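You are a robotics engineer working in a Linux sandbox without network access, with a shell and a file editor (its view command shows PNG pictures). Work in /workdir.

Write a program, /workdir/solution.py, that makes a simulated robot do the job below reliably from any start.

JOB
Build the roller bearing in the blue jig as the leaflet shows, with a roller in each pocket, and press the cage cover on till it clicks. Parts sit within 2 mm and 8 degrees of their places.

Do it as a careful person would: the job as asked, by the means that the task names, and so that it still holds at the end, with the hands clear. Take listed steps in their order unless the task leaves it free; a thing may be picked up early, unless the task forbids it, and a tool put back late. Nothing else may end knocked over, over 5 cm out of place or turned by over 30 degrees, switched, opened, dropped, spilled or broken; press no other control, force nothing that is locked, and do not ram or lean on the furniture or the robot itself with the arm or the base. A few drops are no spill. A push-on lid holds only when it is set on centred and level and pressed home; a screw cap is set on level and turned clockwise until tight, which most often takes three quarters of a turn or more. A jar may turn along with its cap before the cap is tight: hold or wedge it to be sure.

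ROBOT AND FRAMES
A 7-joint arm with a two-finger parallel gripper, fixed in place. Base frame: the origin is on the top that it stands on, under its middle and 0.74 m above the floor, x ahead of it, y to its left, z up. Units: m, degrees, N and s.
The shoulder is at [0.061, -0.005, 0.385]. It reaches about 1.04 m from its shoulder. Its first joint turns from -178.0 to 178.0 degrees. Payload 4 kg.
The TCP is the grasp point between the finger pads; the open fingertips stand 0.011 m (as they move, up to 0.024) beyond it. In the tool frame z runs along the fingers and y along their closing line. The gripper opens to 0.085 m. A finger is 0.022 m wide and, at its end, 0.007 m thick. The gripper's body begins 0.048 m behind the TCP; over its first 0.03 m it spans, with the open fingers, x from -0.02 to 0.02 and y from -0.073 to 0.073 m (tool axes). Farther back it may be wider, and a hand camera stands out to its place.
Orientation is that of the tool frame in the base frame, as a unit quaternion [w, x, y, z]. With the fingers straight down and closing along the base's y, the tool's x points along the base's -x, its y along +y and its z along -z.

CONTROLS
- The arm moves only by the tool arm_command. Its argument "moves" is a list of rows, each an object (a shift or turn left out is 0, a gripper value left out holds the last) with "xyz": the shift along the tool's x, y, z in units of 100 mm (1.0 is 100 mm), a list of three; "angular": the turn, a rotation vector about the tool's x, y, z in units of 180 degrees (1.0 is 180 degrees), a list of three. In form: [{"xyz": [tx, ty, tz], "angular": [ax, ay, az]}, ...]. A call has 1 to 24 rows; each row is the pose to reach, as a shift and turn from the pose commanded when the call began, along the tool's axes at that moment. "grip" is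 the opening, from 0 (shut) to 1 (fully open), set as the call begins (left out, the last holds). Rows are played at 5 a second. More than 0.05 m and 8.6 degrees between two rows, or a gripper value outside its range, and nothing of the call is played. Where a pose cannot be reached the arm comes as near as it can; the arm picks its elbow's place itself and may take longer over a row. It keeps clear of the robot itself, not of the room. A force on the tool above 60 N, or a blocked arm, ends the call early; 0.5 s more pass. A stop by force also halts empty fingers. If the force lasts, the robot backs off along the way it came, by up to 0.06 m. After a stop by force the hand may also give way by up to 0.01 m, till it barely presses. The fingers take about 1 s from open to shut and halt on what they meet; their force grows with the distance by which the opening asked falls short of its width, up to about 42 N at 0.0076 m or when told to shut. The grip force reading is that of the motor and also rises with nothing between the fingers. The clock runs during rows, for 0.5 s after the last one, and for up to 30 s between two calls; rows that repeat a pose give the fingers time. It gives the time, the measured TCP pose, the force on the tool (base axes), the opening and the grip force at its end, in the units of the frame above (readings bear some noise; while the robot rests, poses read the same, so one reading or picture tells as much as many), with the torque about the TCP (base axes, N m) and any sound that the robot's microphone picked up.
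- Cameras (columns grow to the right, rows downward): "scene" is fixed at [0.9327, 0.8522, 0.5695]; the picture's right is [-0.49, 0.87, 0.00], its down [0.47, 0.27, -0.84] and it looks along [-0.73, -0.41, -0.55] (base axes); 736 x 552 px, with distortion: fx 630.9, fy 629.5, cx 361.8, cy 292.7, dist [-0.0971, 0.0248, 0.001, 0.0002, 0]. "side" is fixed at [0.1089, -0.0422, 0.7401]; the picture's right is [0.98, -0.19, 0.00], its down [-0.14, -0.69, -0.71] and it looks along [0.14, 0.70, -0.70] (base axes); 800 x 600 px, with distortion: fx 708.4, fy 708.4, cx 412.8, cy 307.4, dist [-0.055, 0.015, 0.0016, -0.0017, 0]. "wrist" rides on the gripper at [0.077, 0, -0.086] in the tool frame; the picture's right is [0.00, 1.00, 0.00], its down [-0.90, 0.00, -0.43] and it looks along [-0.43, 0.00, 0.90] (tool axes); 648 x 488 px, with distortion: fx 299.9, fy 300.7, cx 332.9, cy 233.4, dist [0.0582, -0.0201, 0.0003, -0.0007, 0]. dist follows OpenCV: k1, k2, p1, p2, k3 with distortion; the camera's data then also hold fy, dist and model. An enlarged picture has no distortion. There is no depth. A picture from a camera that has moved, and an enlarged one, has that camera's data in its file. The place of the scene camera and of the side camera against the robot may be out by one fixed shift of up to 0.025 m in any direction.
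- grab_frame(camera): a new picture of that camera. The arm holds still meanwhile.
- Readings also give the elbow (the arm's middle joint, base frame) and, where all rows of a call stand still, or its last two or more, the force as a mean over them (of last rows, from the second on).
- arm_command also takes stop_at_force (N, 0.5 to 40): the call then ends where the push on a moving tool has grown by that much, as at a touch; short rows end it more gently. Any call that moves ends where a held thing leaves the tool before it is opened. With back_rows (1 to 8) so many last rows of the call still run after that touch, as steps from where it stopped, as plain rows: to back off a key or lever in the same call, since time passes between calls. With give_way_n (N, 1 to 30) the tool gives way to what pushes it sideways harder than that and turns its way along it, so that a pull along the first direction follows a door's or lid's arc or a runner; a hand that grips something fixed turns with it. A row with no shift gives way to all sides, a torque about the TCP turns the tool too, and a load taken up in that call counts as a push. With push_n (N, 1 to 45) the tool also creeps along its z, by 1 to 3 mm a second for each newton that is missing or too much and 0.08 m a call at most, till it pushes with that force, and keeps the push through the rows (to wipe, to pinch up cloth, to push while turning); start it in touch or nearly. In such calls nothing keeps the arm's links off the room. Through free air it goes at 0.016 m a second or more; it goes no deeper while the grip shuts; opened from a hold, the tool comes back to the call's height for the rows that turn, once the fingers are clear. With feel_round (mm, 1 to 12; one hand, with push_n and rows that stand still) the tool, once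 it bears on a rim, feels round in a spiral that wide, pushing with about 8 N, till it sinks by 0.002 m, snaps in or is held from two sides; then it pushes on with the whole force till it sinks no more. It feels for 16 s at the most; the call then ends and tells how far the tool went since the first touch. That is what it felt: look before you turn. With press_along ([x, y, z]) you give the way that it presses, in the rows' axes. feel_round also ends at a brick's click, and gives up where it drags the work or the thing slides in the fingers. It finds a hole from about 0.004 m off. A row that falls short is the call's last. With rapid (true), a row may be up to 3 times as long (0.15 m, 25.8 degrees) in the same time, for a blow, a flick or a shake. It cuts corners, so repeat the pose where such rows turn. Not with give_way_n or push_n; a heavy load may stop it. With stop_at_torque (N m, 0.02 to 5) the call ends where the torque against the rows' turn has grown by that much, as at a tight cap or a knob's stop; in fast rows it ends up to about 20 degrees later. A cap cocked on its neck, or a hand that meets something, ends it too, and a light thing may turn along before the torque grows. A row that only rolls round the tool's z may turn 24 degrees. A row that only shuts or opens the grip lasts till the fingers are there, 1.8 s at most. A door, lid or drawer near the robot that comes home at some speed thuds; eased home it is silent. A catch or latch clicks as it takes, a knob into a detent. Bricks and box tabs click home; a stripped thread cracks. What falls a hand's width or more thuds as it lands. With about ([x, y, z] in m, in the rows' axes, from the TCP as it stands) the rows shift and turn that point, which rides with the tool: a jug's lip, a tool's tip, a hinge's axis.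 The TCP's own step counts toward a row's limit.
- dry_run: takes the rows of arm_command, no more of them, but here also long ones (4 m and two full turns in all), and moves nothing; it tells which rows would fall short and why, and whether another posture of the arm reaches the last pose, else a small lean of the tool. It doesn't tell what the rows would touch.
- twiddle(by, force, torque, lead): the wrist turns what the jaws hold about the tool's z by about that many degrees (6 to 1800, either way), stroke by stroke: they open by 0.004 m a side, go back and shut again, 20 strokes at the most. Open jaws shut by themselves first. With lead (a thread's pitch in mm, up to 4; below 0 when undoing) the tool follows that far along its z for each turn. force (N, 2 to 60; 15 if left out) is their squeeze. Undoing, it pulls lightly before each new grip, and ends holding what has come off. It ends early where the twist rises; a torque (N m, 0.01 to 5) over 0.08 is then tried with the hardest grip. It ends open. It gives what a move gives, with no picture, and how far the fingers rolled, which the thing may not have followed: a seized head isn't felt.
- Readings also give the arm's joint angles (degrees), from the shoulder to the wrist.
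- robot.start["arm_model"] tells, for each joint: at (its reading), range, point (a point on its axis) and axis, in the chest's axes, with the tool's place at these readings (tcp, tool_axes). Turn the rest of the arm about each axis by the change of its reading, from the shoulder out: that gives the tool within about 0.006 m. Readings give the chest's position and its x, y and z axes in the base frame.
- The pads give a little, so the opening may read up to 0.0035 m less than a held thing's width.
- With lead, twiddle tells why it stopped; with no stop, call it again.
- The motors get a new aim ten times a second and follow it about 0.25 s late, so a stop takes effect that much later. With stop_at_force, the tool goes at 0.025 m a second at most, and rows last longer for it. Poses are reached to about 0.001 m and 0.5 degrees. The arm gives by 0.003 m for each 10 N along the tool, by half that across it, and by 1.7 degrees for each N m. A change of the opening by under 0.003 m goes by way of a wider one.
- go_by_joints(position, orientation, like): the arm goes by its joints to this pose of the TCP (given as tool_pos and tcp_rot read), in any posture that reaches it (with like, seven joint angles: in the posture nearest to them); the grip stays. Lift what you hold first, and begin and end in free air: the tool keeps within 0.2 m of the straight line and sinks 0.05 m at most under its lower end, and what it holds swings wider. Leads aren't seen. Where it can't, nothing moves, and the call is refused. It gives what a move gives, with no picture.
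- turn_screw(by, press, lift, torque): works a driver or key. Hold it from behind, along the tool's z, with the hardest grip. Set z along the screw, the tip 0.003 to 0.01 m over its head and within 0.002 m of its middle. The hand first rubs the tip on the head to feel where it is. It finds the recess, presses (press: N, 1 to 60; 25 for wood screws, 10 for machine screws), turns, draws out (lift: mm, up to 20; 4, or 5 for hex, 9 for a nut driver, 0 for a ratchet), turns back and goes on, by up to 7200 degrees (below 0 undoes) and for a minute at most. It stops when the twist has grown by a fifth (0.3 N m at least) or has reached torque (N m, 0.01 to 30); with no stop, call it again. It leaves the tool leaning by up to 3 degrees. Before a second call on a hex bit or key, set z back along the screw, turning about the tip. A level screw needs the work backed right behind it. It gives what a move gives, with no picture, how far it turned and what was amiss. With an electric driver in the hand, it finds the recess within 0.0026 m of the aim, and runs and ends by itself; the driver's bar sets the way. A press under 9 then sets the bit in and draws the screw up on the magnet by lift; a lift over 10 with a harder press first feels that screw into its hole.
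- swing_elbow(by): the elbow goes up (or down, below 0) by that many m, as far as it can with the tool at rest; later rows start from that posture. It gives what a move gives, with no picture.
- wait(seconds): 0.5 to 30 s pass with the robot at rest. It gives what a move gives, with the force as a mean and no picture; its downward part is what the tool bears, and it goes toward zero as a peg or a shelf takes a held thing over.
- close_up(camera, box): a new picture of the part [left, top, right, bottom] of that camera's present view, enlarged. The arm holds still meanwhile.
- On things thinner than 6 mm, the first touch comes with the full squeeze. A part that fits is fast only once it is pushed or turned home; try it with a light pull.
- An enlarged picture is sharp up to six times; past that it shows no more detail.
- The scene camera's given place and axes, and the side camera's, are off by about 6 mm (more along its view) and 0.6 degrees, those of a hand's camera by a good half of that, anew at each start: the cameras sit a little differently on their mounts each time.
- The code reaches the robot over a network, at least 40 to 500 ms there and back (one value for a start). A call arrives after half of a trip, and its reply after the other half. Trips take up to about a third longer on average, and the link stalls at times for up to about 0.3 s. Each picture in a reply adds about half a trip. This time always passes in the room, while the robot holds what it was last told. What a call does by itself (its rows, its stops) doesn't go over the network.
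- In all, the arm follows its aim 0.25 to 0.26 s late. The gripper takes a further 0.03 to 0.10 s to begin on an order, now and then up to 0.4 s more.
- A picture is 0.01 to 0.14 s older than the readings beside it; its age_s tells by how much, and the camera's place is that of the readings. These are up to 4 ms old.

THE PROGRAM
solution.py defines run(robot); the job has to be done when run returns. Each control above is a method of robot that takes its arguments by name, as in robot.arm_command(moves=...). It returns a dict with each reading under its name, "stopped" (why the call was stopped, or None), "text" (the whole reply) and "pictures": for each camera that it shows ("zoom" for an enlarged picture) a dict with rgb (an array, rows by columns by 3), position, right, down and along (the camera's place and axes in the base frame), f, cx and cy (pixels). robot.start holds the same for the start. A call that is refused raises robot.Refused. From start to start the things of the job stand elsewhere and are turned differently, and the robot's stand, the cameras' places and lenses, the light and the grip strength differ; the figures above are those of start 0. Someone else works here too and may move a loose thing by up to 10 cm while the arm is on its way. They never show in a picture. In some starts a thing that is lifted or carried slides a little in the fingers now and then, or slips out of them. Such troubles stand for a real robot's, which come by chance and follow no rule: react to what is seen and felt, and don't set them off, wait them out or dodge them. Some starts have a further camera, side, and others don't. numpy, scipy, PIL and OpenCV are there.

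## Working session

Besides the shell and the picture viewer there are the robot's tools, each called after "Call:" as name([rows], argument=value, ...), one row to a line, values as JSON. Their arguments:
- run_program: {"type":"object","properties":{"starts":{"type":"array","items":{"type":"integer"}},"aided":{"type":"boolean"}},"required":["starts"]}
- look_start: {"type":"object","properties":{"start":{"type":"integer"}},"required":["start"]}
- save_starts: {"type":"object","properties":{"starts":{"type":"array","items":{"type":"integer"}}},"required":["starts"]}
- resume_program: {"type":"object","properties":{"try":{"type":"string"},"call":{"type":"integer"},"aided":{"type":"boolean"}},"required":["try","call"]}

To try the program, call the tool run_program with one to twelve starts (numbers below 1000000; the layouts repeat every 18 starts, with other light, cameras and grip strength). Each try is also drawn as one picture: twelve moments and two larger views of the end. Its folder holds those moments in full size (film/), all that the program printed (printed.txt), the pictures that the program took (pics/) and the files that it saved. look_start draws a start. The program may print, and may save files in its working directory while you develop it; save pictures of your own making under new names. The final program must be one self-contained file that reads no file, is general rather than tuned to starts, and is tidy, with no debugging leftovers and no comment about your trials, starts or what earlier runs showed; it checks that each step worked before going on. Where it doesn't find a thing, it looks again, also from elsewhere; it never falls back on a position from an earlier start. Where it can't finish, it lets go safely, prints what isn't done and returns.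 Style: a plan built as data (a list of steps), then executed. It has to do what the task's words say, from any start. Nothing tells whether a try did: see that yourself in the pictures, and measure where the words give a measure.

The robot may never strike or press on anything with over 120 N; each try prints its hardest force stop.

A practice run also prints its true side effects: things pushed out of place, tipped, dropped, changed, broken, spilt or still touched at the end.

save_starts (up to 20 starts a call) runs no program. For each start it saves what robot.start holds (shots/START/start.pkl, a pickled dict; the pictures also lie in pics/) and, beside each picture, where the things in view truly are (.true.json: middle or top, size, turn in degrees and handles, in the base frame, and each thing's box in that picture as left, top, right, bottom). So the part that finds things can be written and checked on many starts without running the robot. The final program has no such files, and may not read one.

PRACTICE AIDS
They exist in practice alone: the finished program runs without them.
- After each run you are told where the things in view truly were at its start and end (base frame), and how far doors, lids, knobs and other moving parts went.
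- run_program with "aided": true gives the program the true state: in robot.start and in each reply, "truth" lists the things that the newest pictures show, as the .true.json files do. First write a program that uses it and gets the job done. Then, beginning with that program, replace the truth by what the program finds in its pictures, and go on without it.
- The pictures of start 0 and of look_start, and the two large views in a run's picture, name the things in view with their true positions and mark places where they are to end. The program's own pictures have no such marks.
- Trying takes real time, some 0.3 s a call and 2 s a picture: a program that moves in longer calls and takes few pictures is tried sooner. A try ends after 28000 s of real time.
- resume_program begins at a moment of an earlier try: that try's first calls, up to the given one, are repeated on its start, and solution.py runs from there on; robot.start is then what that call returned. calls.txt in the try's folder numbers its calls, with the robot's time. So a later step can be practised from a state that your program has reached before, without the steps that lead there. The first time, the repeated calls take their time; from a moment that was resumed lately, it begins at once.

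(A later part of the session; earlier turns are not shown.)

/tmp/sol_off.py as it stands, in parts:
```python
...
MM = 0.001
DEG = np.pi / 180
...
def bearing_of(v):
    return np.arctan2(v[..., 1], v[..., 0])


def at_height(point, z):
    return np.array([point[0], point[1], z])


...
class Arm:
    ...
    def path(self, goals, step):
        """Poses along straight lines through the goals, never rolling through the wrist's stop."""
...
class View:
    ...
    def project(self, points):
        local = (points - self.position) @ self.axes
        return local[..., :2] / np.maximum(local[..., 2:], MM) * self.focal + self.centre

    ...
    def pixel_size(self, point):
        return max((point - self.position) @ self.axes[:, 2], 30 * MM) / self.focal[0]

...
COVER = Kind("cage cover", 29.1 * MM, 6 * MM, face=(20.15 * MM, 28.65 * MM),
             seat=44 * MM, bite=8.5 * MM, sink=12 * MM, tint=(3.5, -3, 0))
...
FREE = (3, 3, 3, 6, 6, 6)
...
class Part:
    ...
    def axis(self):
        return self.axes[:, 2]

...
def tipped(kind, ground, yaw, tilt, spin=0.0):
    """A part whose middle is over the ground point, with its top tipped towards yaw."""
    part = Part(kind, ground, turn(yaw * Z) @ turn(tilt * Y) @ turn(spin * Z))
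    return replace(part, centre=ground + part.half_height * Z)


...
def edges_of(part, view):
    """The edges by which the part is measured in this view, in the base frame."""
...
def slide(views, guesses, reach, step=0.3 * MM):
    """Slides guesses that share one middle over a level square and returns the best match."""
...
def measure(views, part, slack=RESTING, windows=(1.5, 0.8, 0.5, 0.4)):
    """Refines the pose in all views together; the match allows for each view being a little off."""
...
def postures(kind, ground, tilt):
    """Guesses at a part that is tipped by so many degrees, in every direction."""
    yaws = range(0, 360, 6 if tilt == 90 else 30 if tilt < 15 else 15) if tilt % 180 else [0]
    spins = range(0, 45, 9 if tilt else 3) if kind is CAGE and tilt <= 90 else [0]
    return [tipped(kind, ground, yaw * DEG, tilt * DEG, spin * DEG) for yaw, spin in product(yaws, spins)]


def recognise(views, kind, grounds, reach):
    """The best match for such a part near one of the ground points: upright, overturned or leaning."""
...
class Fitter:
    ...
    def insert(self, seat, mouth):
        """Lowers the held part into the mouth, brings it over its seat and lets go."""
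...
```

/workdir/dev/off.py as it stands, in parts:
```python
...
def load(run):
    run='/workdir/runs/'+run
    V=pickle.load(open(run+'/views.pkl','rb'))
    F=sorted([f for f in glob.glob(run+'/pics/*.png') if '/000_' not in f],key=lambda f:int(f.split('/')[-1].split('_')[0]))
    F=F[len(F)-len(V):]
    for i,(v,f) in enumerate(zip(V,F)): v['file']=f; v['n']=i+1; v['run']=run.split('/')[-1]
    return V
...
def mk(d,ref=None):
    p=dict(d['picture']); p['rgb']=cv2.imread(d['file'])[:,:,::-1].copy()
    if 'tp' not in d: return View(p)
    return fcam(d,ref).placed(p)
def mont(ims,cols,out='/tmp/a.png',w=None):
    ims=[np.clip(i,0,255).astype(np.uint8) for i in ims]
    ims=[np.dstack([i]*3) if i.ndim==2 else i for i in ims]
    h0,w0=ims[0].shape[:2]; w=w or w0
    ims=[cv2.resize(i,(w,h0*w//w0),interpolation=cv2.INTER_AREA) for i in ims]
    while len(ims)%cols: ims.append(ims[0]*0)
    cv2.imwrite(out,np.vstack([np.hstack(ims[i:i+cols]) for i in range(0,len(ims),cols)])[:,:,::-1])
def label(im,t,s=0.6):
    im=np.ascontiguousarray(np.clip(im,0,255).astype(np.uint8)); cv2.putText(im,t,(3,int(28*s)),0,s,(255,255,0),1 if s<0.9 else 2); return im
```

```bash
cd /workdir; grep -n "sighted" runs/027_start308/debug.txt | sed -n '4,6p' | cut -c1-1100; ls runs/027_start308 runs/027_start308/film; cat dev/off.py; sed -n 1,372p dev/b_parts.py
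```

```text
103:[467|v113] sighted [('cage cover', 2.24, [885.0, 157.0, 6.0]), ('inner ring', 2.12, [375.0, 268.0, 0.0]), ('roller', 1.61, [411.0, 361.0, 0.0]), ('roller', 1.58, [663.0, 123.0, 0.0]), ('roller', 1.58, [473.0, 336.0, 0.0]), ('roller', 1.57, [443.0, 321.0, 0.0]), ('roller', 1.55, [611.0, 138.0, 0.0]), ('roller', 1.46, [473.0, 166.0, 8.0]), ('roller', 1.46, [512.0, 310.0, 0.0]), ('roller', 1.45, [447.0, 252.0, 8.0]), ('roller', 0.93, [918.0, 174.0, 0.0]), ('roller', 0.8, [843.0, 145.0, 0.0]), ('roller', 0.75, [905.0, 129.0, 0.0]), ('cage', 0.75, [950.0, 565.0, 0.0]), ('roller', 0.71, [453.0, 175.0, 0.0]), ('roller', 0.71, [924.0, 588.0, 0.0]), ('cage cover', 0.65, [440.0, 213.0, 0.0]), ('cage', 0.64, [443.0, 186.0, 0.0])]
154:[546|v137] sighted [('cage cover', 2.22, [885.0, 157.0, 6.0]), ('inner ring', 1.79, [375.0, 268.0, 0.0]), ('roller', 1.58, [473.0, 166.0, 8.0]), ('roller', 1.57, [473.0, 336.0, 0.0]), ('roller', 1.54, [512.0, 312.0, 0.0]), ('roller', 1.54, [411.0, 361.0, 0.0]), ('roller', 1.52, [662.0, 123.0, 0.0]), ('roller', 1.51, [443.0, 321.0, 0.0]), ('roller', 1.48, [611.0, 138.0, 0.0]), ('roller', 1.42, [447.0, 252.0, 8.0]), ('cage cover', 0.73, [440.0, 214.0, 0.0]), ('roller', 0.73, [905.0, 126.0, 0.0]), ('roller', 0.73, [794.0, 253.0, 0.0]), ('roller', 0.72, [453.0, 174.0, 0.0]), ('roller', 0.7, [843.0, 148.0, 0.0]), ('roller', 0.7, [915.0, 172.0, 0.0]), ('roller', 0.68, [932.0, 595.0, 0.0]), ('cage', 0.68, [957.0, 570.0, 0.0])]
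212:[616|v159] sighted [('cage cover', 2.18, [883.0, 155.0, 6.0]), ('inner ring', 2.05, [374.0, 268.0, 0.0]), ('roller', 1.6, [410.0, 361.0, 0.0]), ('roller', 1.58, [473.0, 336.0, 0.0]), ('roller', 1.56, [441.0, 321.0, 0.0]), ('roller', 1.54, [662.0, 123.0, 0.0]), ('roller', 1.51, [512.0, 310.0, 0.0]), ('roller', 1.49, [611.0, 138.0, 0.0]), ('roller', 1.44, [473.0, 166.0, 8.0]), ('roller', 1.43, [447.0, 252.0, 8.0]), ('roller', 0.8, [917.0, 174.0, 0.0]), ('roller', 0.75, [842.0, 147.0, 0.0]), ('cage cover', 0.69, [438.0, 213.0, 0.0]), ('cage', 0.67, [443.0, 184.0, 0.0]), ('roller', 0.66, [942.0, 607.0, 0.0]), ('roller', 0.63, [545.0, 172.0, 0.0]), ('roller', 0.63, [908.0, 124.0, 0.0]), ('cage', 0.63, [966.0, 580.0, 0.0])]
runs/027_start308:
calls.txt
debug.txt
film
film.png
log.pkl
pics
printed.txt
solution.py
views.pkl

runs/027_start308/film:
00_0s.png
01_35s.png
02_84s.png
03_141s.png
04_200s.png
05_304s.png
06_496s.png
07_682s.png
08_860s.png
09_1032s.png
10_1287s.png
11_1468s.png
import sys,pickle,glob,os
import numpy as np, cv2
src=''.join(open(f).read() for f in sorted(glob.glob('/workdir/dev/[a-y]_*.py')))
open('/tmp/sol_off.py','w').write(src+'\nVERB=[True]\ndef debug(*a):\n    if VERB[0]: print(*a)\ndef tag(**k): pass\n')
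sys.path.insert(0,'/tmp'); sys.dont_write_bytecode=True
from sol_off import *
import sol_off
np.set_printoptions(suppress=True,linewidth=200,precision=2)
def load(run):
    run='/workdir/runs/'+run
    V=pickle.load(open(run+'/views.pkl','rb'))
    F=sorted([f for f in glob.glob(run+'/pics/*.png') if '/000_' not in f],key=lambda f:int(f.split('/')[-1].split('_')[0]))
    F=F[len(F)-len(V):]
    for i,(v,f) in enumerate(zip(V,F)): v['file']=f; v['n']=i+1; v['run']=run.split('/')[-1]
    return V
class FA: pass
def fcam(d,ref=None):
    ref=ref or d
    c=HandCamera.__new__(HandCamera); a=FA(); a.position=d['tp']; a.axes=d['tR']; a.opening=d['opening']; c.arm=a; c.offset=ref['offset']; c.mount=ref['mount']; c.balance=ref.get('balance',np.ones(3,np.float32)).copy(); return c
def mk(d,ref=None):
    p=dict(d['picture']); p['rgb']=cv2.imread(d['file'])[:,:,::-1].copy()
    if 'tp' not in d: return View(p)
    return fcam(d,ref).placed(p)
def mont(ims,cols,out='/tmp/a.png',w=None):
    ims=[np.clip(i,0,255).astype(np.uint8) for i in ims]
    ims=[np.dstack([i]*3) if i.ndim==2 else i for i in ims]
    h0,w0=ims[0].shape[:2]; w=w or w0
    ims=[cv2.resize(i,(w,h0*w//w0),interpolation=cv2.INTER_AREA) for i in ims]
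    while len(ims)%cols: ims.append(ims[0]*0)
    cv2.imwrite(out,np.vstack([np.hstack(ims[i:i+cols]) for i in range(0,len(ims),cols)])[:,:,::-1])
def label(im,t,s=0.6):
    im=np.ascontiguousarray(np.clip(im,0,255).astype(np.uint8)); cv2.putText(im,t,(3,int(28*s)),0,s,(255,255,0),1 if s<0.9 else 2); return im

# ---------------------------------------------------------------- the parts and how they look

@dataclass(frozen=True)
class Kind:
    name: str
    radius: float
    height: float
    face: tuple = ()         # inner and outer radius of a round part's flat top
    seat: float = 0.0        # height of its foot in the finished bearing
    bite: float = 0.0        # how far down from its top the fingers hold it
    sink: float = 0.0        # how far it may sink into its seat after the fingers let go
    tint: tuple = (1, 0, 0)  # mix of log red, green and blue in which its top stands out
    back: tuple = ()         # the radii of its flat underside, if it has a wrong way up
    sides: tuple = ()        # length and width of a rectangular thing


OUTER_RING = Kind("outer ring", 39.8 * MM, 28 * MM, face=(34.1 * MM, 38.85 * MM), back=(30.4 * MM, 38.85 * MM),
                  seat=20 * MM, bite=16 * MM, sink=0.5 * MM, tint=(0, 0.3, 0.7))
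CAGE = Kind("cage", 29.1 * MM, 24 * MM, face=(22.45 * MM, 29.1 * MM), back=(20.1 * MM, 28.6 * MM),
            seat=20 * MM, bite=7 * MM, sink=13 * MM, tint=(0.3, 1.2, -1.2))
ROLLER = Kind("roller", 7 * MM, 20 * MM, face=(0, 6.08 * MM),
              seat=24 * MM, bite=8 * MM, sink=15 * MM, tint=(0.2, 0.3, 0.5))
INNER_RING = Kind("inner ring", 18.6 * MM, 33 * MM, face=(13.4 * MM, 16.85 * MM),
                  seat=20 * MM, bite=9 * MM, sink=8 * MM, tint=(0, 0.3, 0.7))
COVER = Kind("cage cover", 29.1 * MM, 6 * MM, face=(20.15 * MM, 28.65 * MM),
             seat=44 * MM, bite=8.5 * MM, sink=12 * MM, tint=(3.5, -3, 0))
JIG = Kind("jig", 90 * MM, 8 * MM, sides=(146 * MM, 106 * MM))
BOARD = Kind("drilled board", 102 * MM, 16 * MM, sides=(179 * MM, 95 * MM))
BLOCK = Kind("ribbed block", 50 * MM, 6 * MM, sides=(80 * MM, 60 * MM))
RIB = Kind("rib of the block", 31 * MM, 14 * MM, sides=(8 * MM, 60 * MM))
NEST = Kind("nest of the jig", 50 * MM, 25 * MM)
BOLT = Kind("bolt of the jig", 6.5 * MM, 13 * MM)
POCKETS = 8
POCKET_ANGLE = 2 * np.pi / POCKETS
PITCH_RADIUS = 25.85 * MM
POCKET_RADIUS = 7.3 * MM
POCKET_HALF_MOUTH = 13.7 * DEG
CHAMFER = 0.9 * MM
# How far a pose may be off along (mm) and about (degrees) three axes.
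RESTING = (2, 2, 0.2, 0, 0, 5)
GRIPPED = (0.4, 0.4, 1.5, 2, 2, 2)
FREE = (3, 3, 3, 6, 6, 6)
RECOGNISED = 0.45    # the least match of a part that is really there
CERTAIN = 0.5        # the same among the many edges in the jig


@dataclass(eq=False)
class Part:
    """A part's middle and axes; its own z runs along its axis."""
    kind: Kind
    centre: np.ndarray
    axes: np.ndarray
    match: float = 0.0

    @property
    def axis(self):
        return self.axes[:, 2]

    @property
    def lying(self):
        return abs(self.axis[2]) < 0.7

    @property
    def inverted(self):
        return bool(self.kind.back) and self.axis[2] <= -0.7

    @property
    def foot(self):
        return self.centre - self.axis * self.kind.height / 2

    @property
    def half_height(self):
        return abs(self.axis[2]) * self.kind.height / 2 + norm(self.axis[:2]) * self.kind.radius

    def place(self, points):
        """Takes points measured from its foot, along its axes, to the base frame."""
        return self.foot + points @ self.axes.T

    def beside(self, points):
        """How far the points are from its outline, seen from above; below zero inside."""
        if self.kind.sides:
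            return (np.abs((points - self.centre) @ self.axes[:, :2]) - np.array(self.kind.sides) / 2).max(-1)
        return apart(points, self.centre) - (self.kind.height * 0.6 if self.lying else self.kind.radius)

    def carried(self, position, axes):
        """Takes it from the frame of this pose to the base frame."""
        return replace(self, centre=position + axes @ self.centre, axes=axes @ self.axes)

    def relative_to(self, position, axes):
        return self.carried(-position @ axes, axes.T)


def standing(kind, foot, yaw=0.0):
    return Part(kind, foot + kind.height / 2 * Z, turn(yaw * Z))


def tipped(kind, ground, yaw, tilt, spin=0.0):
    """A part whose middle is over the ground point, with its top tipped towards yaw."""
    part = Part(kind, ground, turn(yaw * Z) @ turn(tilt * Y) @ turn(spin * Z))
    return replace(part, centre=ground + part.half_height * Z)


def spokes(count):
    return heading(np.arange(count) * 2 * np.pi / count)


def pocket_offset(kind, pocket):
    """Where the part belongs, measured from the bearing's axis."""
    return PITCH_RADIUS * (kind is ROLLER) * heading(pocket * POCKET_ANGLE)


def on_prong(points):
    """Which points, in the cage's frame, lie well between its pockets."""
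    return apart(points[:, None], PITCH_RADIUS * spokes(POCKETS)).min(1) > POCKET_RADIUS + 0.5 * MM


def face_edges(kind, back=False):
    """Points, outward normals and tangents along the edges of the flat top or underside, in the part's frame."""
    if kind.sides:
        normals = np.repeat(spokes(4), 40, axis=0)
        tangents = np.cross(Z, normals)
        along = np.tile(np.linspace(-0.95, 0.95, 40), 4)[:, None]
        return (normals + along * tangents + Z) * [*kind.sides, kind.height] / 2, normals, tangents
    inner, outer = kind.back if back and kind.back else kind.face
    out = spokes(48 if kind is ROLLER else 192 if kind is CAGE else 96)
    points, normals = out * outer, out
    if inner:
        points, normals = np.vstack([points, out * inner]), np.vstack([out, -out])
    if kind is CAGE and not back:
        solid = on_prong(points)
        walls = (PITCH_RADIUS * spokes(POCKETS)[:, None] + POCKET_RADIUS * spokes(48)).reshape(-1, 3)
        within = (norm(walls) > inner + 0.5 * MM) & (norm(walls) < outer - 0.5 * MM)
        points = np.vstack([points[solid], walls[within]])
        normals = np.vstack([normals[solid], -np.tile(spokes(48), (POCKETS, 1))[within]])
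    return points + kind.height / (-2 if back else 2) * Z, normals, np.cross(Z, normals)


def mantle_edges(kind, eye):
    """The same round the piece of the part's mantle that is seen from the eye."""
    half = kind.height / 2 - CHAMFER * (kind is not CAGE)
    spread = np.arccos(min(kind.radius / norm(eye[:2]), 1))
    line = np.linspace(-half + 4 * MM * (kind is CAGE), half, 20)[:, None] * Z
    edges = []
    for end in (-1, 1):
        arc = heading(bearing_of(eye) + spread * np.linspace(-0.9, 0.9, 60 if kind is CAGE else 20))
        sides = normals = [heading(bearing_of(eye) + end * spread)]
        if kind is CAGE:
            arc = arc[on_prong(kind.radius * arc) | (end < 0)]
            sides = spokes(POCKETS) @ turn(end * POCKET_HALF_MOUTH * Z)
            sides = sides[sides @ eye > 1.5 * kind.radius]
            normals = np.cross(Z, sides)
        outward = unit(np.cross(unit(eye), np.cross(Z, arc))) * end
        edges.append((kind.radius * arc + end * half * Z, outward, np.cross(Z, arc)))
        edges += [(kind.radius * side + line, np.tile(normal, (20, 1)), np.tile(Z, (20, 1)))
                  for side, normal in zip(sides, normals)]
    return tuple(np.vstack(column) for column in zip(*edges))


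def edges_of(part, view):
    """The edges by which the part is measured in this view, in the base frame."""
    eye = (view.position - part.centre) @ part.axes
    sets = [mantle_edges(part.kind, eye)] if part.lying else []
    if not part.lying or abs(unit(eye)[2]) > 0.35:
        sets.append(face_edges(part.kind, eye[2] < 0))
    points, normals, tangents = (np.vstack(column) @ part.axes.T for column in zip(*sets))
    return points + part.centre, normals, tangents


def stamp(offsets, weights, step):
    """A correlation kernel with the weights spread round these level offsets."""
    half = int(np.abs(offsets[:, :2]).max() / step) + 2
    kernel = np.zeros((2 * half + 1, 2 * half + 1), np.float32)
    cell, share = np.divmod(offsets[:, :2] / step + half, 1)
    for corner in product((0, 1), repeat=2):
        column, row = (cell + corner).astype(int).T
        np.add.at(kernel, (row, column), weights * np.prod(1 - np.abs(share - corner), 1) / len(offsets))
    return kernel


def correlate(images, offsets, weights, step):
    return sum(cv2.filter2D(image.astype(np.float32), -1, stamp(offsets, weight, step), borderType=cv2.BORDER_CONSTANT)
               for image, weight in zip(images, weights))


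def gradients(image):
    return cv2.Scharr(image, -1, 1, 0, scale=1 / 32), cv2.Scharr(image, -1, 0, 1, scale=1 / 32)


def blueness(colours):
    return (colours[..., 2] - colours[..., 0]) / (colours[..., 2] + colours[..., 0] + 30)


def tinted(colours, kind):
    return np.log(colours + 12) @ np.array(kind.tint, np.float32)


def edge_field(colours, kind):
    """The way in which the kind's tint falls off, of nearly unit length at any clear edge."""
    slope = np.array(gradients(tinted(colours, kind)))
    return -slope / (np.hypot(*slope) + 0.04)


def face_map(view, kind, grid, step):
    """How much the top of such a part shows at each point of the grid, and how much of it is in view."""
    colours, seen = view.sample(grid)
    offsets, normals, _ = face_edges(kind)
    return correlate(edge_field(colours, kind), offsets, normals.T, step), correlate([seen], offsets, [1], step)


def ring_map(view, kind, grid, step):
    """The same for a ring of the part's tint and size."""
    colours, seen = view.sample(grid)
    offsets = np.vstack([share * kind.radius * spokes(64) for share in (0.79, 0.93, 0.3, 1.37)])
    score = correlate([tinted(colours, kind)], offsets, [np.repeat([2, 2, -2, -2], 64)], step)
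    return np.minimum(score, 1), correlate([seen], offsets, [1], step)


def patch_map(view, kind, grid, step):
    """The same for any small patch that stands out from all round it, as a lying part does."""
    colours, seen = view.sample(grid)
    size = np.hypot(kind.radius, kind.height / 2)
    shade = tinted(colours, kind) if kind is CAGE else np.log(colours.min(2) + 12)
    shade = cv2.GaussianBlur(shade, (0, 0), 0.2 * size / step)
    width = int(1.5 * size / step) | 1
    score = cv2.morphologyEx(shade, cv2.MORPH_TOPHAT, cv2.getStructuringElement(cv2.MORPH_ELLIPSE, (width, width)))
    offsets = 1.4 * size * spokes(48)
    around = cv2.dilate(score, (stamp(offsets, 1, step) > 0).astype(np.uint8))
    return np.tanh(1.5 * (score - 0.5 * around)), correlate([seen], offsets, [1], step)


def peaks(views, scorer, kind, centre, half, step=1.5 * MM):
    """The places on a level square where the views together score best, as (score, point)."""
    grid = level_grid(centre, half, step).astype(np.float32)
    total, weights = np.zeros((2, *grid.shape[:2]))
    for view in views:
        coarse = view.sample(grid[::8, ::8])[1] & (unit(view.position - grid[::8, ::8])[..., 2] > 0.6)
        if coarse.any():
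            window = tuple(slice(max(8 * i.min() - 8, 0), 8 * i.max() + 9) for i in np.nonzero(coarse))
            score, seen = scorer(view, kind, grid[window], step)
            weight = (seen > 0.97) * unit(view.position - grid[window])[..., 2] ** 3
            total[window] += weight * score
            weights[window] += weight
    score = total / (weights + 0.4)
    best = (score == ndimage.maximum_filter(score, int(2 * kind.radius / step))) & (score > 0.1)
    return sorted(zip(score[best], grid[best].astype(float)), key=lambda peak: -peak[0])


def slide(views, guesses, reach, step=0.3 * MM):
    """Slides guesses that share one middle over a level square and returns the best match."""
    kind, centre = guesses[0].kind, guesses[0].centre
    level = centre[2] + abs(guesses[0].axis[2]) * kind.height / 2
    margin = 2 * MM + norm(guesses[0].axis[:2]) * kind.height
    grid = level_grid(at_height(centre, level), reach + kind.radius + margin, step)
    scores = np.zeros((len(guesses), *grid.shape[:2]))
    for view in views:
        colours, seen = view.sample(grid)
        gx, gy = gradients(np.log(cv2.GaussianBlur(colours, (0, 0), 0.8) + 12))
        xx, yy, xy = (gx * gx).sum(2), (gy * gy).sum(2), (gx * gy).sum(2)
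        scale = seen / (xx + yy + 0.08 * np.sqrt(xx + yy) + 1e-5)
        for score, guess in zip(scores, guesses):
            points, _, tangents = edges_of(guess, view)
            flat = view.on_plane(view.project(points), level)
            angle = 2 * bearing_of(view.on_plane(view.project(points + 0.1 * MM * tangents), level) - flat)
            score -= correlate([(xx - yy) * scale, 2 * xy * scale], flat - centre,
                               [np.cos(angle), np.sin(angle)], step) / len(views)
    scores[:, apart(grid, centre) > reach] = -1
    index, row, column = np.unravel_index(scores.argmax(), scores.shape)
    return replace(guesses[index], centre=at_height(grid[row, column], centre[2]), match=scores.max())


def nearest_edges(view, points, normals, window):
    """Along each normal: the way to the clearest edge within the window, its strength, and if it is in view."""
    step = min(0.5 * view.pixel_size(points.mean(0)), window / 4)
    ways = np.arange(-int(window / step) - 4, int(window / step) + 5) * step
    colours, seen = view.sample(points[:, None] + ways[:, None] * normals[:, None])
    slope = norm(ndimage.gaussian_filter1d(colours, 1.5, axis=1, order=1))
    slope *= view.pixel_size(points.mean(0)) / step / (colours.mean((1, 2))[:, None] + 25)
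    crest = (slope >= np.roll(slope, 1, 1)) & (slope > np.roll(slope, -1, 1)) & (np.abs(ways) <= window)
    best = np.clip((slope * crest * (1 - 0.5 * (ways / window) ** 2)).argmax(1), 1, len(ways) - 2)
    each = np.arange(len(points))
    before, peak, after = (slope[each, best + i] for i in (-1, 0, 1))
    between = np.clip((after - before) / np.maximum(4 * peak - 2 * before - 2 * after, 1e-9), -1, 1)
    return ways[best] + step * between, peak * crest[each, best], seen[each, best] & seen[:, len(ways) // 2]


def refine(views, part, slack, frame=np.eye(3), windows=(1.2, 0.8, 0.5, 0.4)):
    """Fits the part's pose to the edges in the views.

    `slack` is how far it may be off along (mm) and about (degrees) the frame's axes. The match is
    the share of its visible edges that are found where the pose has them.
    """
    slack = np.array(slack) * np.repeat([MM, DEG], 3)
    spent = np.zeros(6)
    for window in windows:
        slopes, misses, trust = [], [], []
        for view in views:
            points, normals, tangents = edges_of(part, view)
            way, strength, seen = nearest_edges(view, points, normals, window * MM)
            across = unit(np.cross(points - view.position, tangents))
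            slopes.append(np.hstack([across @ frame, np.cross(points - part.centre, across) @ frame])[seen] * slack)
            misses.append((way * np.sum(across * normals, 1))[seen])
            trust.append(np.clip((strength[seen] - 0.015) / 0.04, 0, 1))
        slopes, misses, trust = np.vstack(slopes), np.concatenate(misses), np.concatenate(trust)
        if len(misses) < 12:
            return replace(part, match=0.0)
        change = np.zeros(6)
        for spread in np.geomspace(window / 2, 0.07, 8) * MM:
            weight = trust / (1 + ((misses - slopes @ change) / spread) ** 2) / (0.2 * MM) ** 2
            change = np.linalg.solve(slopes.T * weight @ slopes + np.eye(6), slopes.T * weight @ misses - spent)
        spent += change
        shift, spin = (change * slack).reshape(2, 3) @ frame.T
        match = np.mean(trust * (np.abs(misses - slopes @ change) < 0.15 * MM))
        part = Part(part.kind, part.centre + shift, turn(spin) @ part.axes, match)
    return part


def measure(views, part, slack=RESTING, windows=(1.5, 0.8, 0.5, 0.4)):
    """Refines the pose in all views together; the match allows for each view being a little off."""
    slack = FREE if part.lying and part.kind is CAGE else slack
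    fits = []
    # A fit may catch on the wrong edge of a chamfer, so a poor one is begun again from a little aside.
    for shift in (np.zeros(3), *(CHAMFER * spokes(6))):
        fit = refine(views, replace(part, centre=part.centre + shift), slack, windows=windows)
        fit.match = np.mean([refine([view], fit, [0.3] * 6, windows=(0.6, 0.4)).match for view in views])
        fits.append(fit)
        if fit.match > 0.85:
            break
    return max(fits, key=lambda fit: fit.match)


def vetted(views, part):
    """Lowers the match of a roller that is not grey from above: pockets and holes have much the same outline."""
    if part.kind is not ROLLER:
        return part
    shares = []
    for view in views:
        outline = edges_of(part, view)[0]
        colours, _ = view.sample(np.linspace(outline.mean(0), outline, 5)[1:-1])
        shares.append(np.interp(blueness(colours), (-0.23, -0.14), (0, 1)).mean())
    return replace(part, match=part.match * np.interp(np.mean(shares), (0.4, 0.85), (0, 1)))


def postures(kind, ground, tilt):
    """Guesses at a part that is tipped by so many degrees, in every direction."""
    yaws = range(0, 360, 6 if tilt == 90 else 30 if tilt < 15 else 15) if tilt % 180 else [0]
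    spins = range(0, 45, 9 if tilt else 3) if kind is CAGE and tilt <= 90 else [0]
    return [tipped(kind, ground, yaw * DEG, tilt * DEG, spin * DEG) for yaw, spin in product(yaws, spins)]


def recognise(views, kind, grounds, reach):
    """The best match for such a part near one of the ground points: upright, overturned or leaning."""
    def best(parts, count=1):
        return sorted(parts, key=lambda part: -part.match)[:count]

    def search(tilts, step):
        for part in best([slide(views, postures(kind, *case), reach, step) for case in product(grounds, tilts)], 5):
            # Streaks of light along a lying part look like its sides, so it is also tried beside them.
            for aside in np.arange(-3, 4) * 1.5 * MM if part.lying else [0.0]:
                yield replace(part, centre=part.centre + aside * np.cross(Z, part.axis))

    found = []
    for tilts in ([0, 180] if kind.back else [0], [] if kind is COVER else [90]):
        found = best(found + [vetted(views, measure(views, part)) for part in search(tilts, 0.3 * MM)])
        debug("level", tilts, found[0])
        if found[0].match > 0.75:
            return found[0]
    tilts = [6, 12, 18, 25, 32, 40] + ([174, 168, 162, 155] if kind.back else [] if kind is COVER else [55, 70, 82])
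    leaning = best(vetted(views, measure(views, part, FREE, (2.5, 1.5, 0.8, 0.5, 0.4)))
                   for part in search(tilts, 0.7 * MM))[0]
    debug("leaning", leaning)
    return leaning if leaning.match > max(found[0].match + 0.2, CERTAIN) else found[0]
```

```bash
cd /workdir; grep -n "sighted" runs/027_start308/debug.txt | sed -n '1,3p' | cut -c1-900; cd dev; cat > /tmp/t.py <<'E'
import sys; sys.path.insert(0,'/workdir/dev')
from off import *
V=load('027_start308')
ims=[cv2.imread('/workdir/runs/027_start308/pics/000_scene.png')[:,:,::-1]]
ims+=[cv2.imread('/workdir/runs/027_start308/film/08_860s.png')[:,:,::-1]]
ims+=[label(mk(V[i-1]).rgb,str(i)) for i in (119,120,121)]
ims+=[label(mk(V[i-1]).rgb,str(i)) for i in (98,)]
mont(ims,3,w=600)
E
python3 /tmp/t.py
```

```text
13:[93|v26] sighted [('cage', 1.74, [335.0, 103.0, 0.0]), ('cage cover', 2.19, [883.0, 157.0, 6.0]), ('outer ring', 2.0, [627.0, 339.0, 0.0]), ('inner ring', 1.95, [375.0, 268.0, 0.0]), ('roller', 1.6, [473.0, 336.0, 0.0]), ('roller', 1.57, [443.0, 321.0, 0.0]), ('roller', 1.56, [512.0, 310.0, 0.0]), ('roller', 1.53, [410.0, 361.0, 0.0]), ('roller', 1.53, [662.0, 123.0, 0.0]), ('roller', 1.49, [473.0, 166.0, 8.0]), ('roller', 1.47, [609.0, 138.0, 0.0]), ('roller', 1.44, [447.0, 252.0, 8.0]), ('roller', 0.62, [906.0, 126.0, 0.0]), ('roller', 0.6, [918.0, 171.0, 0.0])]
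25:[170|v46] sighted [('cage', 1.81, [335.0, 102.0, 0.0]), ('cage cover', 2.31, [884.0, 157.0, 6.0]), ('outer ring', 2.09, [780.0, 426.0, 0.0]), ('inner ring', 1.84, [375.0, 268.0, 0.0]), ('roller', 1.59, [663.0, 123.0, 0.0]), ('roller', 1.54, [410.0, 361.0, 0.0]), ('roller', 1.53, [443.0, 321.0, 0.0]), ('roller', 1.51, [473.0, 336.0, 0.0]), ('roller', 1.5, [611.0, 138.0, 0.0]), ('roller', 1.47, [512.0, 312.0, 0.0]), ('roller', 1.4, [447.0, 252.0, 8.0]), ('roller', 1.39, [473.0, 166.0, 8.0]), ('roller', 0.84, [915.0, 174.0, 0.0]), ('roller', 0.82, [905.0, 127.0, 0.0]), ('roller', 0.82, [843.0, 144.0, 0.0]), ('cage', 0.73, [950.0, 564.0, 0.0]), ('inner ring', 0.65, [951.0, 586.0, 0.0]), ('roller', 0.6, [851.0, 174.0, 0.0])]
41:[261|v71] sighted [('cage', 1.82, [335.0, 102.0, 0.0]), ('cage cover', 2.28, [885.0, 157.0, 6.0]), ('inner ring', 1.84, [375.0, 268.0, 0.0]), ('roller', 1.57, [473.0, 336.0, 0.0]), ('roller', 1.56, [512.0, 310.0, 0.0]), ('roller', 1.52, [447.0, 252.0, 8.0]), ('roller', 1.52, [443.0, 321.0, 0.0]), ('roller', 1.5, [473.0, 166.0, 8.0]), ('roller', 1.47, [662.0, 121.0, 0.0]), ('roller', 1.47, [411.0, 361.0, 0.0]), ('roller', 1.47, [611.0, 138.0, 0.0]), ('outer ring', 1.22, [563.0, 67.0, 0.0]), ('cage', 0.73, [950.0, 565.0, 0.0]), ('roller', 0.69, [923.0, 586.0, 0.0]), ('inner ring', 0.64, [953.0, 585.0, 0.0]), ('roller', 0.62, [906.0, 126.0, 0.0]), ('roller', 0.61, [918.0, 172.0, 0.0])]
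```

View /tmp/a.png

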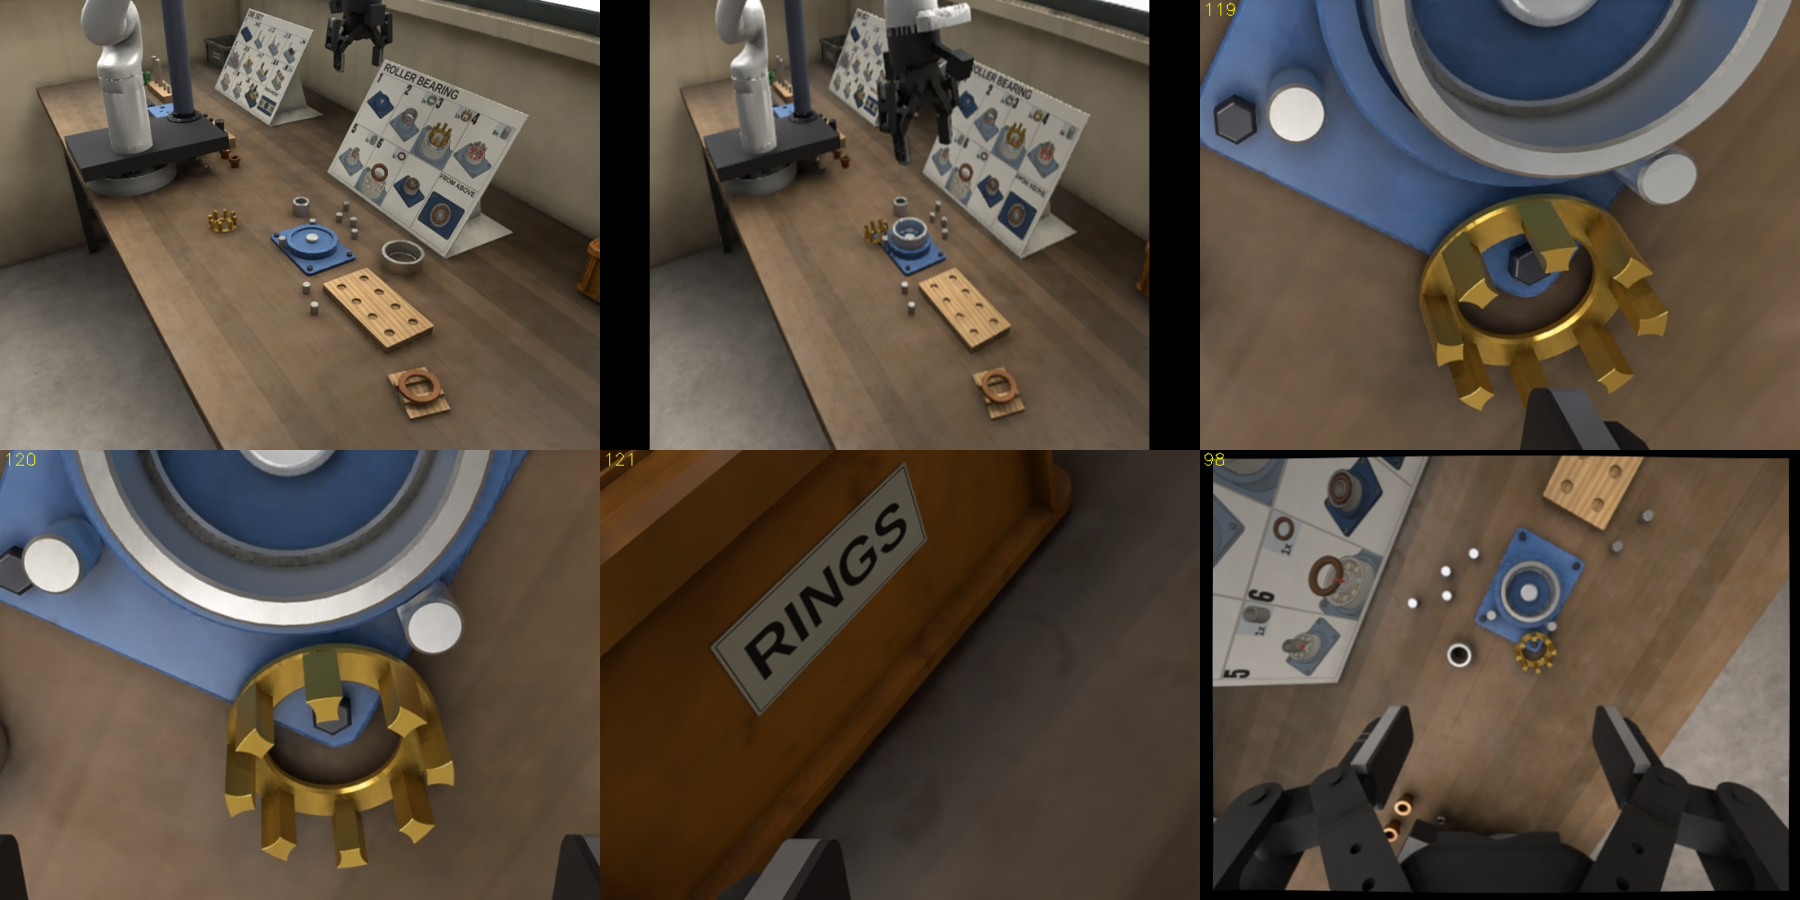

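```bash
cd /workdir; n=$(grep -n "DROP cage cover" runs/027_start306/debug.txt | tail -1 | cut -d: -f1); sed -n "$n,+32p" runs/027_start306/debug.txt | cut -c1-420; cat > /tmp/t.py <<'E'
import sys; sys.path.insert(0,'/workdir/dev')
from off import *
V=load('027_start306')
for v in V[505:540]:
    T=[(np.round(np.array(t['centre'])*1000),t['tilt']) for t in v['truth'] or [] if 'cover' in t['name']]
    print(v['n'],v.get('kind'),T)
E
python3 /tmp/t.py | tail -24
```

```text
[2306|v515] DROP cage cover 51.11 [238.95 540.01 104.58]
[2309|v515] TROUBLE x 
[2309|v515] STEP lay the cover on the cage 2
[2350|v527] swivel? [ 90.  16.   0. 104.  -0.  60.  90.] [47.1, 27.9, -60.7, 103.0, 26.8, 65.0, 63.5]
[2358|v529] swivel? [45. 19.  0. 99. -0. 61. 90.] [10.8, 27.9, -49.4, 97.4, 22.7, 65.5, 68.9]
[2359|v529] swivel! [45.4, 19.7, 0.8, 99.0, 0.0, 61.3, 90.8] None
[2367|v531] board [382.73 555.12   8.  ] 70.38 0.77 [(np.float32(0.08), ([230.24, 525.65]), 45), (np.float32(0.16), ([-303.14,  799.22]), 148)] 405
[2367|v531] sighted [('roller', 0.87, [696.0, 864.0, 0.0]), ('roller', 0.86, [721.0, 857.0, 14.0]), ('roller', 0.85, [428.0, 752.0, 0.0]), ('roller', 0.81, [741.0, 833.0, 14.0]), ('roller', 0.78, [431.0, 770.0, 0.0]), ('roller', 0.76, [744.0, 816.0, 0.0]), ('roller', 0.76, [474.0, 744.0, 0.0]), ('roller', 0.74, [476.0, 762.0, 0.0]), ('roller', 0.72, [372.0, 650.0, 0.0]), ('roller', 0.72, [470.0, 716.0, 0.0]), ('rolle
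[2373|v533] inspect <cage cover [199.78 508.65  45.46] tilt 4.8 m 0.30> [-0.04  1.52 -1.54] 0.91
[2383|v536] level [0] <cage cover [199.87 511.08  49.95] tilt 0.0 m 0.24>
[2383|v536] level [] <cage cover [199.87 511.08  49.95] tilt 0.0 m 0.24>
[2383|v536] leaning <cage cover [198.4  507.34  62.89] tilt 5.8 m 0.18>
[2383|v536] stray <cage cover [199.87 511.08  49.95] tilt 0.0 m 0.24> [ 0.05  3.95 49.95]
[2383|v536] TROUBLE the pose is out of reach 
[2383|v536] STEP lay the cover on the cage 3
[2434|v552] board [382.44 554.06   8.  ] 70.30 0.78 [(np.float32(0.1), ([226.26, 529.22]), 45), (np.float32(0.11), ([ 206.07, 1036.08]), 49)] 402
[2434|v552] sighted [('roller', 0.93, [431.0, 768.0, 0.0]), ('roller', 0.9, [428.0, 752.0, 0.0]), ('roller', 0.84, [722.0, 857.0, 14.0]), ('roller', 0.84, [741.0, 833.0, 14.0]), ('roller', 0.83, [696.0, 864.0, 0.0]), ('roller', 0.76, [744.0, 816.0, 0.0]), ('roller', 0.76, [425.0, 738.0, 0.0]), ('roller', 0.75, [471.0, 714.0, 0.0]), ('roller', 0.74, [476.0, 744.0, 0.0]), ('roller', 0.7, [467.0, 696.0, 0.0]), ('roller'
[2440|v554] inspect <cage cover [200.27 508.63  46.19] tilt 1.0 m 0.28> [ 0.45  1.5  -0.81] -0.30
[2449|v557] level [0] <cage cover [199.64 510.98  49.79] tilt 0.0 m 0.23>
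[2449|v557] level [] <cage cover [199.64 510.98  49.79] tilt 0.0 m 0.23>
[2449|v557] leaning <cage cover [200.69 520.39  64.16] tilt 24.0 m 0.22>
[2449|v557] stray <cage cover [199.64 510.98  49.79] tilt 0.0 m 0.23> [-0.18  3.85 49.79]
[2449|v557] TROUBLE the pose is out of reach 
[2449|v557] STEP lay the cover on the cage 4
[2494|v571] swivel? [ 80.  16.   0. 104.  -0.  60.  90.] [39.7, 25.9, -55.9, 102.9, 23.7, 63.9, 66.7]
[2495|v571] swivel! [77.0, 16.5, -3.1, 103.9, 1.0, 59.8, 90.1] None
[2504|v573] board [382.68 555.     8.  ] 70.45 0.76 [(np.float32(0.08), ([233.09, 522.63]), 46), (np.float32(0.09), ([ 203.36, 1032.24]), 49)] 412
[2504|v573] sighted [('roller', 0.83, [696.0, 864.0, 0.0]), ('roller', 0.79, [750.0, 837.0, 0.0]), ('roller', 0.78, [731.0, 860.0, 0.0]), ('roller', 0.75, [428.0, 752.0, 0.0]), ('roller', 0.71, [744.0, 816.0, 0.0]), ('roller', 0.7, [396.0, 461.0, 0.0]), ('roller', 0.67, [432.0, 770.0, 0.0]), ('roller', 0.66, [372.0, 650.0, 0.0]), ('roller', 0.65, [474.0, 744.0, 0.0]), ('roller', 0.65, [450.0, 767.0, 0.0]), ('roller',
[2510|v575] inspect <cage cover [201.17 508.45  45.82] tilt 3.9 m 0.30> [ 1.35  1.32 -1.18] 0.81
[2519|v578] level [0] <cage cover [199.42 510.82  49.84] tilt 0.0 m 0.23>
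[2519|v578] level [] <cage cover [199.42 510.82  49.84] tilt 0.0 m 0.23>
[2519|v578] leaning <cage cover [197.06 513.79  61.57] tilt 18.1 m 0.19>
[2519|v578] stray <cage cover [199.42 510.82  49.84] tilt 0.0 m 0.23> [-0.4   3.68 49.84]
517 survey []
518 survey []
519 survey []
520 survey []
521 survey []
522 survey []
523 survey []
524 survey []
525 survey []
526 survey []
527 survey []
528 survey []
529 survey []
530 survey []
531 survey []
532 None []
533 None []
534 None []
535 None []
536 stray []
537 survey []
538 survey []
539 survey []
540 survey []
```

```bash
cd /workdir; grep "sighted" runs/027_start306/debug.txt | tail -4 | grep -o "('cage cover[^)]*)" | tr '\n' ' '; cat > /tmp/t.py <<'E'
import sys; sys.path.insert(0,'/workdir/dev')
from off import *
V=load('027_start306')
F=sorted(glob.glob('/workdir/runs/027_start306/film/*.png'))
ims=[label(mk(V[i-1]).rgb,str(i)) for i in (516,517,518,519,535)]
ims+=[cv2.imread(F[-1])[:,:,::-1]]
mont(ims,3,w=600)
E
python3 /tmp/t.py
```

```text
('cage cover', 0.65, [749.0, 843.0, 0.0]) ('cage cover', 0.65, [749.0, 843.0, 0.0]) ('cage cover', 0.6, [749.0, 843.0, 0.0]) ('cage cover', 0.6, [749.0, 842.0, 0.0]) ('cage cover', 0.59, [206.0, 1029.0, 0.0]) 
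```

View /tmp/a.png

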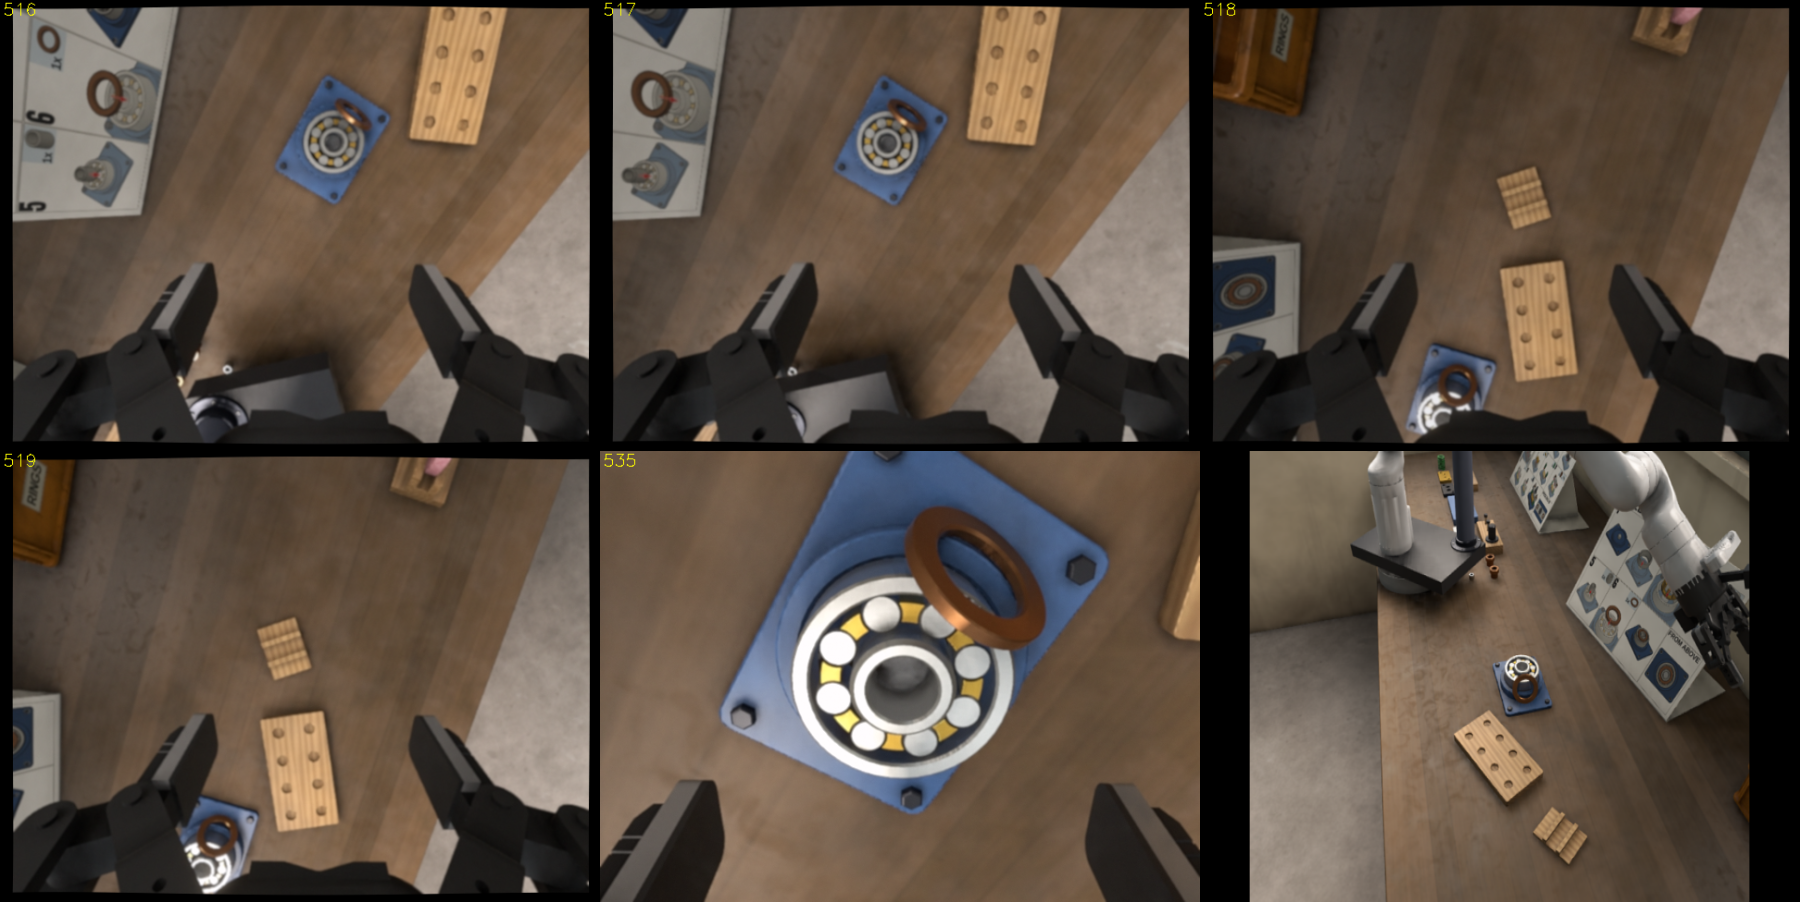

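```bash
cd /workdir; cat > /tmp/t.py <<'E'
import sys,time; sys.path.insert(0,'/workdir/dev')
from off import *
V=load('027_start306')
d=V[535]; print(d['kind'],d['jig'],mk(d).rgb.shape, mk(d).pixel_size(d['jig'][0]+.04*Z)/MM)
views=[mk(v) for v in V[533:536]]
c=d['jig'][0]
t=time.time(); print(recognise(views,COVER,[at_height(c,l) for l in np.arange(44,57,3)*MM],0.05).match, time.time()-t)
t=time.time()
R=[]
for l in np.arange(0,57,6):
    for tilt in (32,40,48,56,64,72,81):
        p=slide(views,postures(COVER,at_height(c,l*MM),tilt),0.062,0.7*MM); R.append((p.match,l,tilt,p))
print(time.time()-t)
R.sort(key=lambda r:-r[0])
for m,l,tilt,p in R[:10]:
    q=measure(views,p,FREE,(2.5,1.5,.8,.5,.4))
    print(round(m,3),l,tilt,(p.centre-c)/MM,'->',round(q.match,2),(q.centre-c)/MM,np.arccos(q.axis[2])/DEG)
E
python3 /tmp/t.py | cut -c1-200 | grep -v "^ \|^level\|^leaning"
```

```text
stray (array([ 0.2 ,  0.51, -0.  ]), np.float64(0.7843151562835265)) (488, 648, 3) 0.33912212753652776
0.23757005 13.173144578933716
41.003199338912964
0.523 12 48 [12.6  -2.1  35.63] -> 0.41 [11.74 -0.38 37.13] 51.41673033946701
0.517 18 48 [11.2  -0.7  41.63] -> 0.27 [10.82 -1.55 42.01] 46.0231658980626
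0.51 6 48 [ 7.7  -6.3  29.63] -> 0.28 [ 8.19 -5.36 30.13] 49.754173292566904
0.508 6 81 [35.   28.7  35.21] -> 0.3 [34.47 27.94 33.97] 79.66571432939664
0.499 0 48 [ 8.4  -7.7  23.63] -> 0.29 [ 7.64 -5.62 25.77] 50.68080361756372
0.47 12 56 [10.5 -6.3 37.8] -> 0.31 [ 9.83 -8.6  35.43] 53.60020907764316
0.446 6 56 [ 4.2  2.8 31.8] -> 0.24 [ 4.12  0.93 29.91] 55.60583096264538
0.436 24 48 [ 2.1   7.   47.63] -> 0.28 [ 1.25  6.76 48.41] 48.953762048871994
0.435 18 56 [ 4.2  7.7 43.8] -> 0.25 [ 3.03  8.1  46.12] 55.733505619416306
0.435 0 72 [34.3 25.9 28.6] -> 0.39 [34.37 27.61 34.1 ] 68.13463623706323
```

```bash
cd /workdir; cat > /tmp/t.py <<'E'
import sys,time; sys.path.insert(0,'/workdir/dev')
from off import *
V=load('027_start306')
d=V[535]
views=[mk(v) for v in V[533:536]]
c=d['jig'][0]
R=[]
for l in (0,4,8):
    for tilt in (66,70,74,78):
        p=slide(views,[tipped(COVER,at_height(c+np.array([34,27,0])*MM,l*MM),y*DEG,tilt*DEG) for y in range(20,60,4)],0.012,0.5*MM)
        q=measure(views,p,FREE,(2.5,1.5,.8,.5,.4)); R.append(q)
        print(round(p.match,3),l,tilt,(p.centre-c)/MM,'->',round(q.match,2),(q.centre-c)/MM,round(np.arccos(q.axis[2])/DEG),round(bearing_of(q.axis)/DEG))
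q=max(R,key=lambda p:p.match)
ims=[]
for v in views:
    im=np.ascontiguousarray(v.rgb.astype(np.uint8)); m=v.project(q.centre).astype(int)
    im=cv2.resize(im,None,fx=2,fy=2)
    for p in v.project(edges_of(q,v)[0]): cv2.circle(im,(int(p[0]*2+1),int(p[1]*2+1)),1,(0,255,0),-1)
    im=cv2.copyMakeBorder(im,250,250,250,250,0)
    ims.append(im[m[1]*2:m[1]*2+500,m[0]*2:m[0]*2+500])
mont(ims,3)
E
python3 /tmp/t.py | cut -c1-200
```

```text
0.417 0 66 [35.  26.5 27.8] -> 0.5 [35.   28.64 34.9 ] 66 40
0.399 0 70 [34.   26.   28.37] -> 0.38 [34.1  27.99 34.29] 68 39
0.411 0 74 [32.5 25.  28.8] -> 0.31 [32.05 26.22 32.14] 74 36
0.414 0 78 [34.   26.   29.09] -> 0.37 [33.91 27.92 34.67] 78 32
0.549 4 66 [35.  27.5 31.8] -> 0.5 [35.   28.66 34.96] 66 40
0.506 4 70 [33.   27.   32.37] -> 0.39 [34.16 28.04 34.42] 68 39
0.463 4 74 [32.5 26.5 32.8] -> 0.32 [32.47 26.59 32.53] 74 37
0.47 4 78 [34.   27.5  33.09] -> 0.35 [33.83 27.86 34.67] 77 31
0.591 8 66 [35.  29.  35.8] -> 0.51 [34.99 28.67 34.95] 66 40
0.511 8 70 [34.   28.5  36.37] -> 0.41 [34.15 28.06 34.47] 68 39
0.421 8 74 [33.  28.  36.8] -> 0.32 [32.66 26.93 33.36] 73 37
0.406 8 78 [33.5  28.5  37.09] -> 0.37 [33.97 27.98 34.71] 78 33
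```

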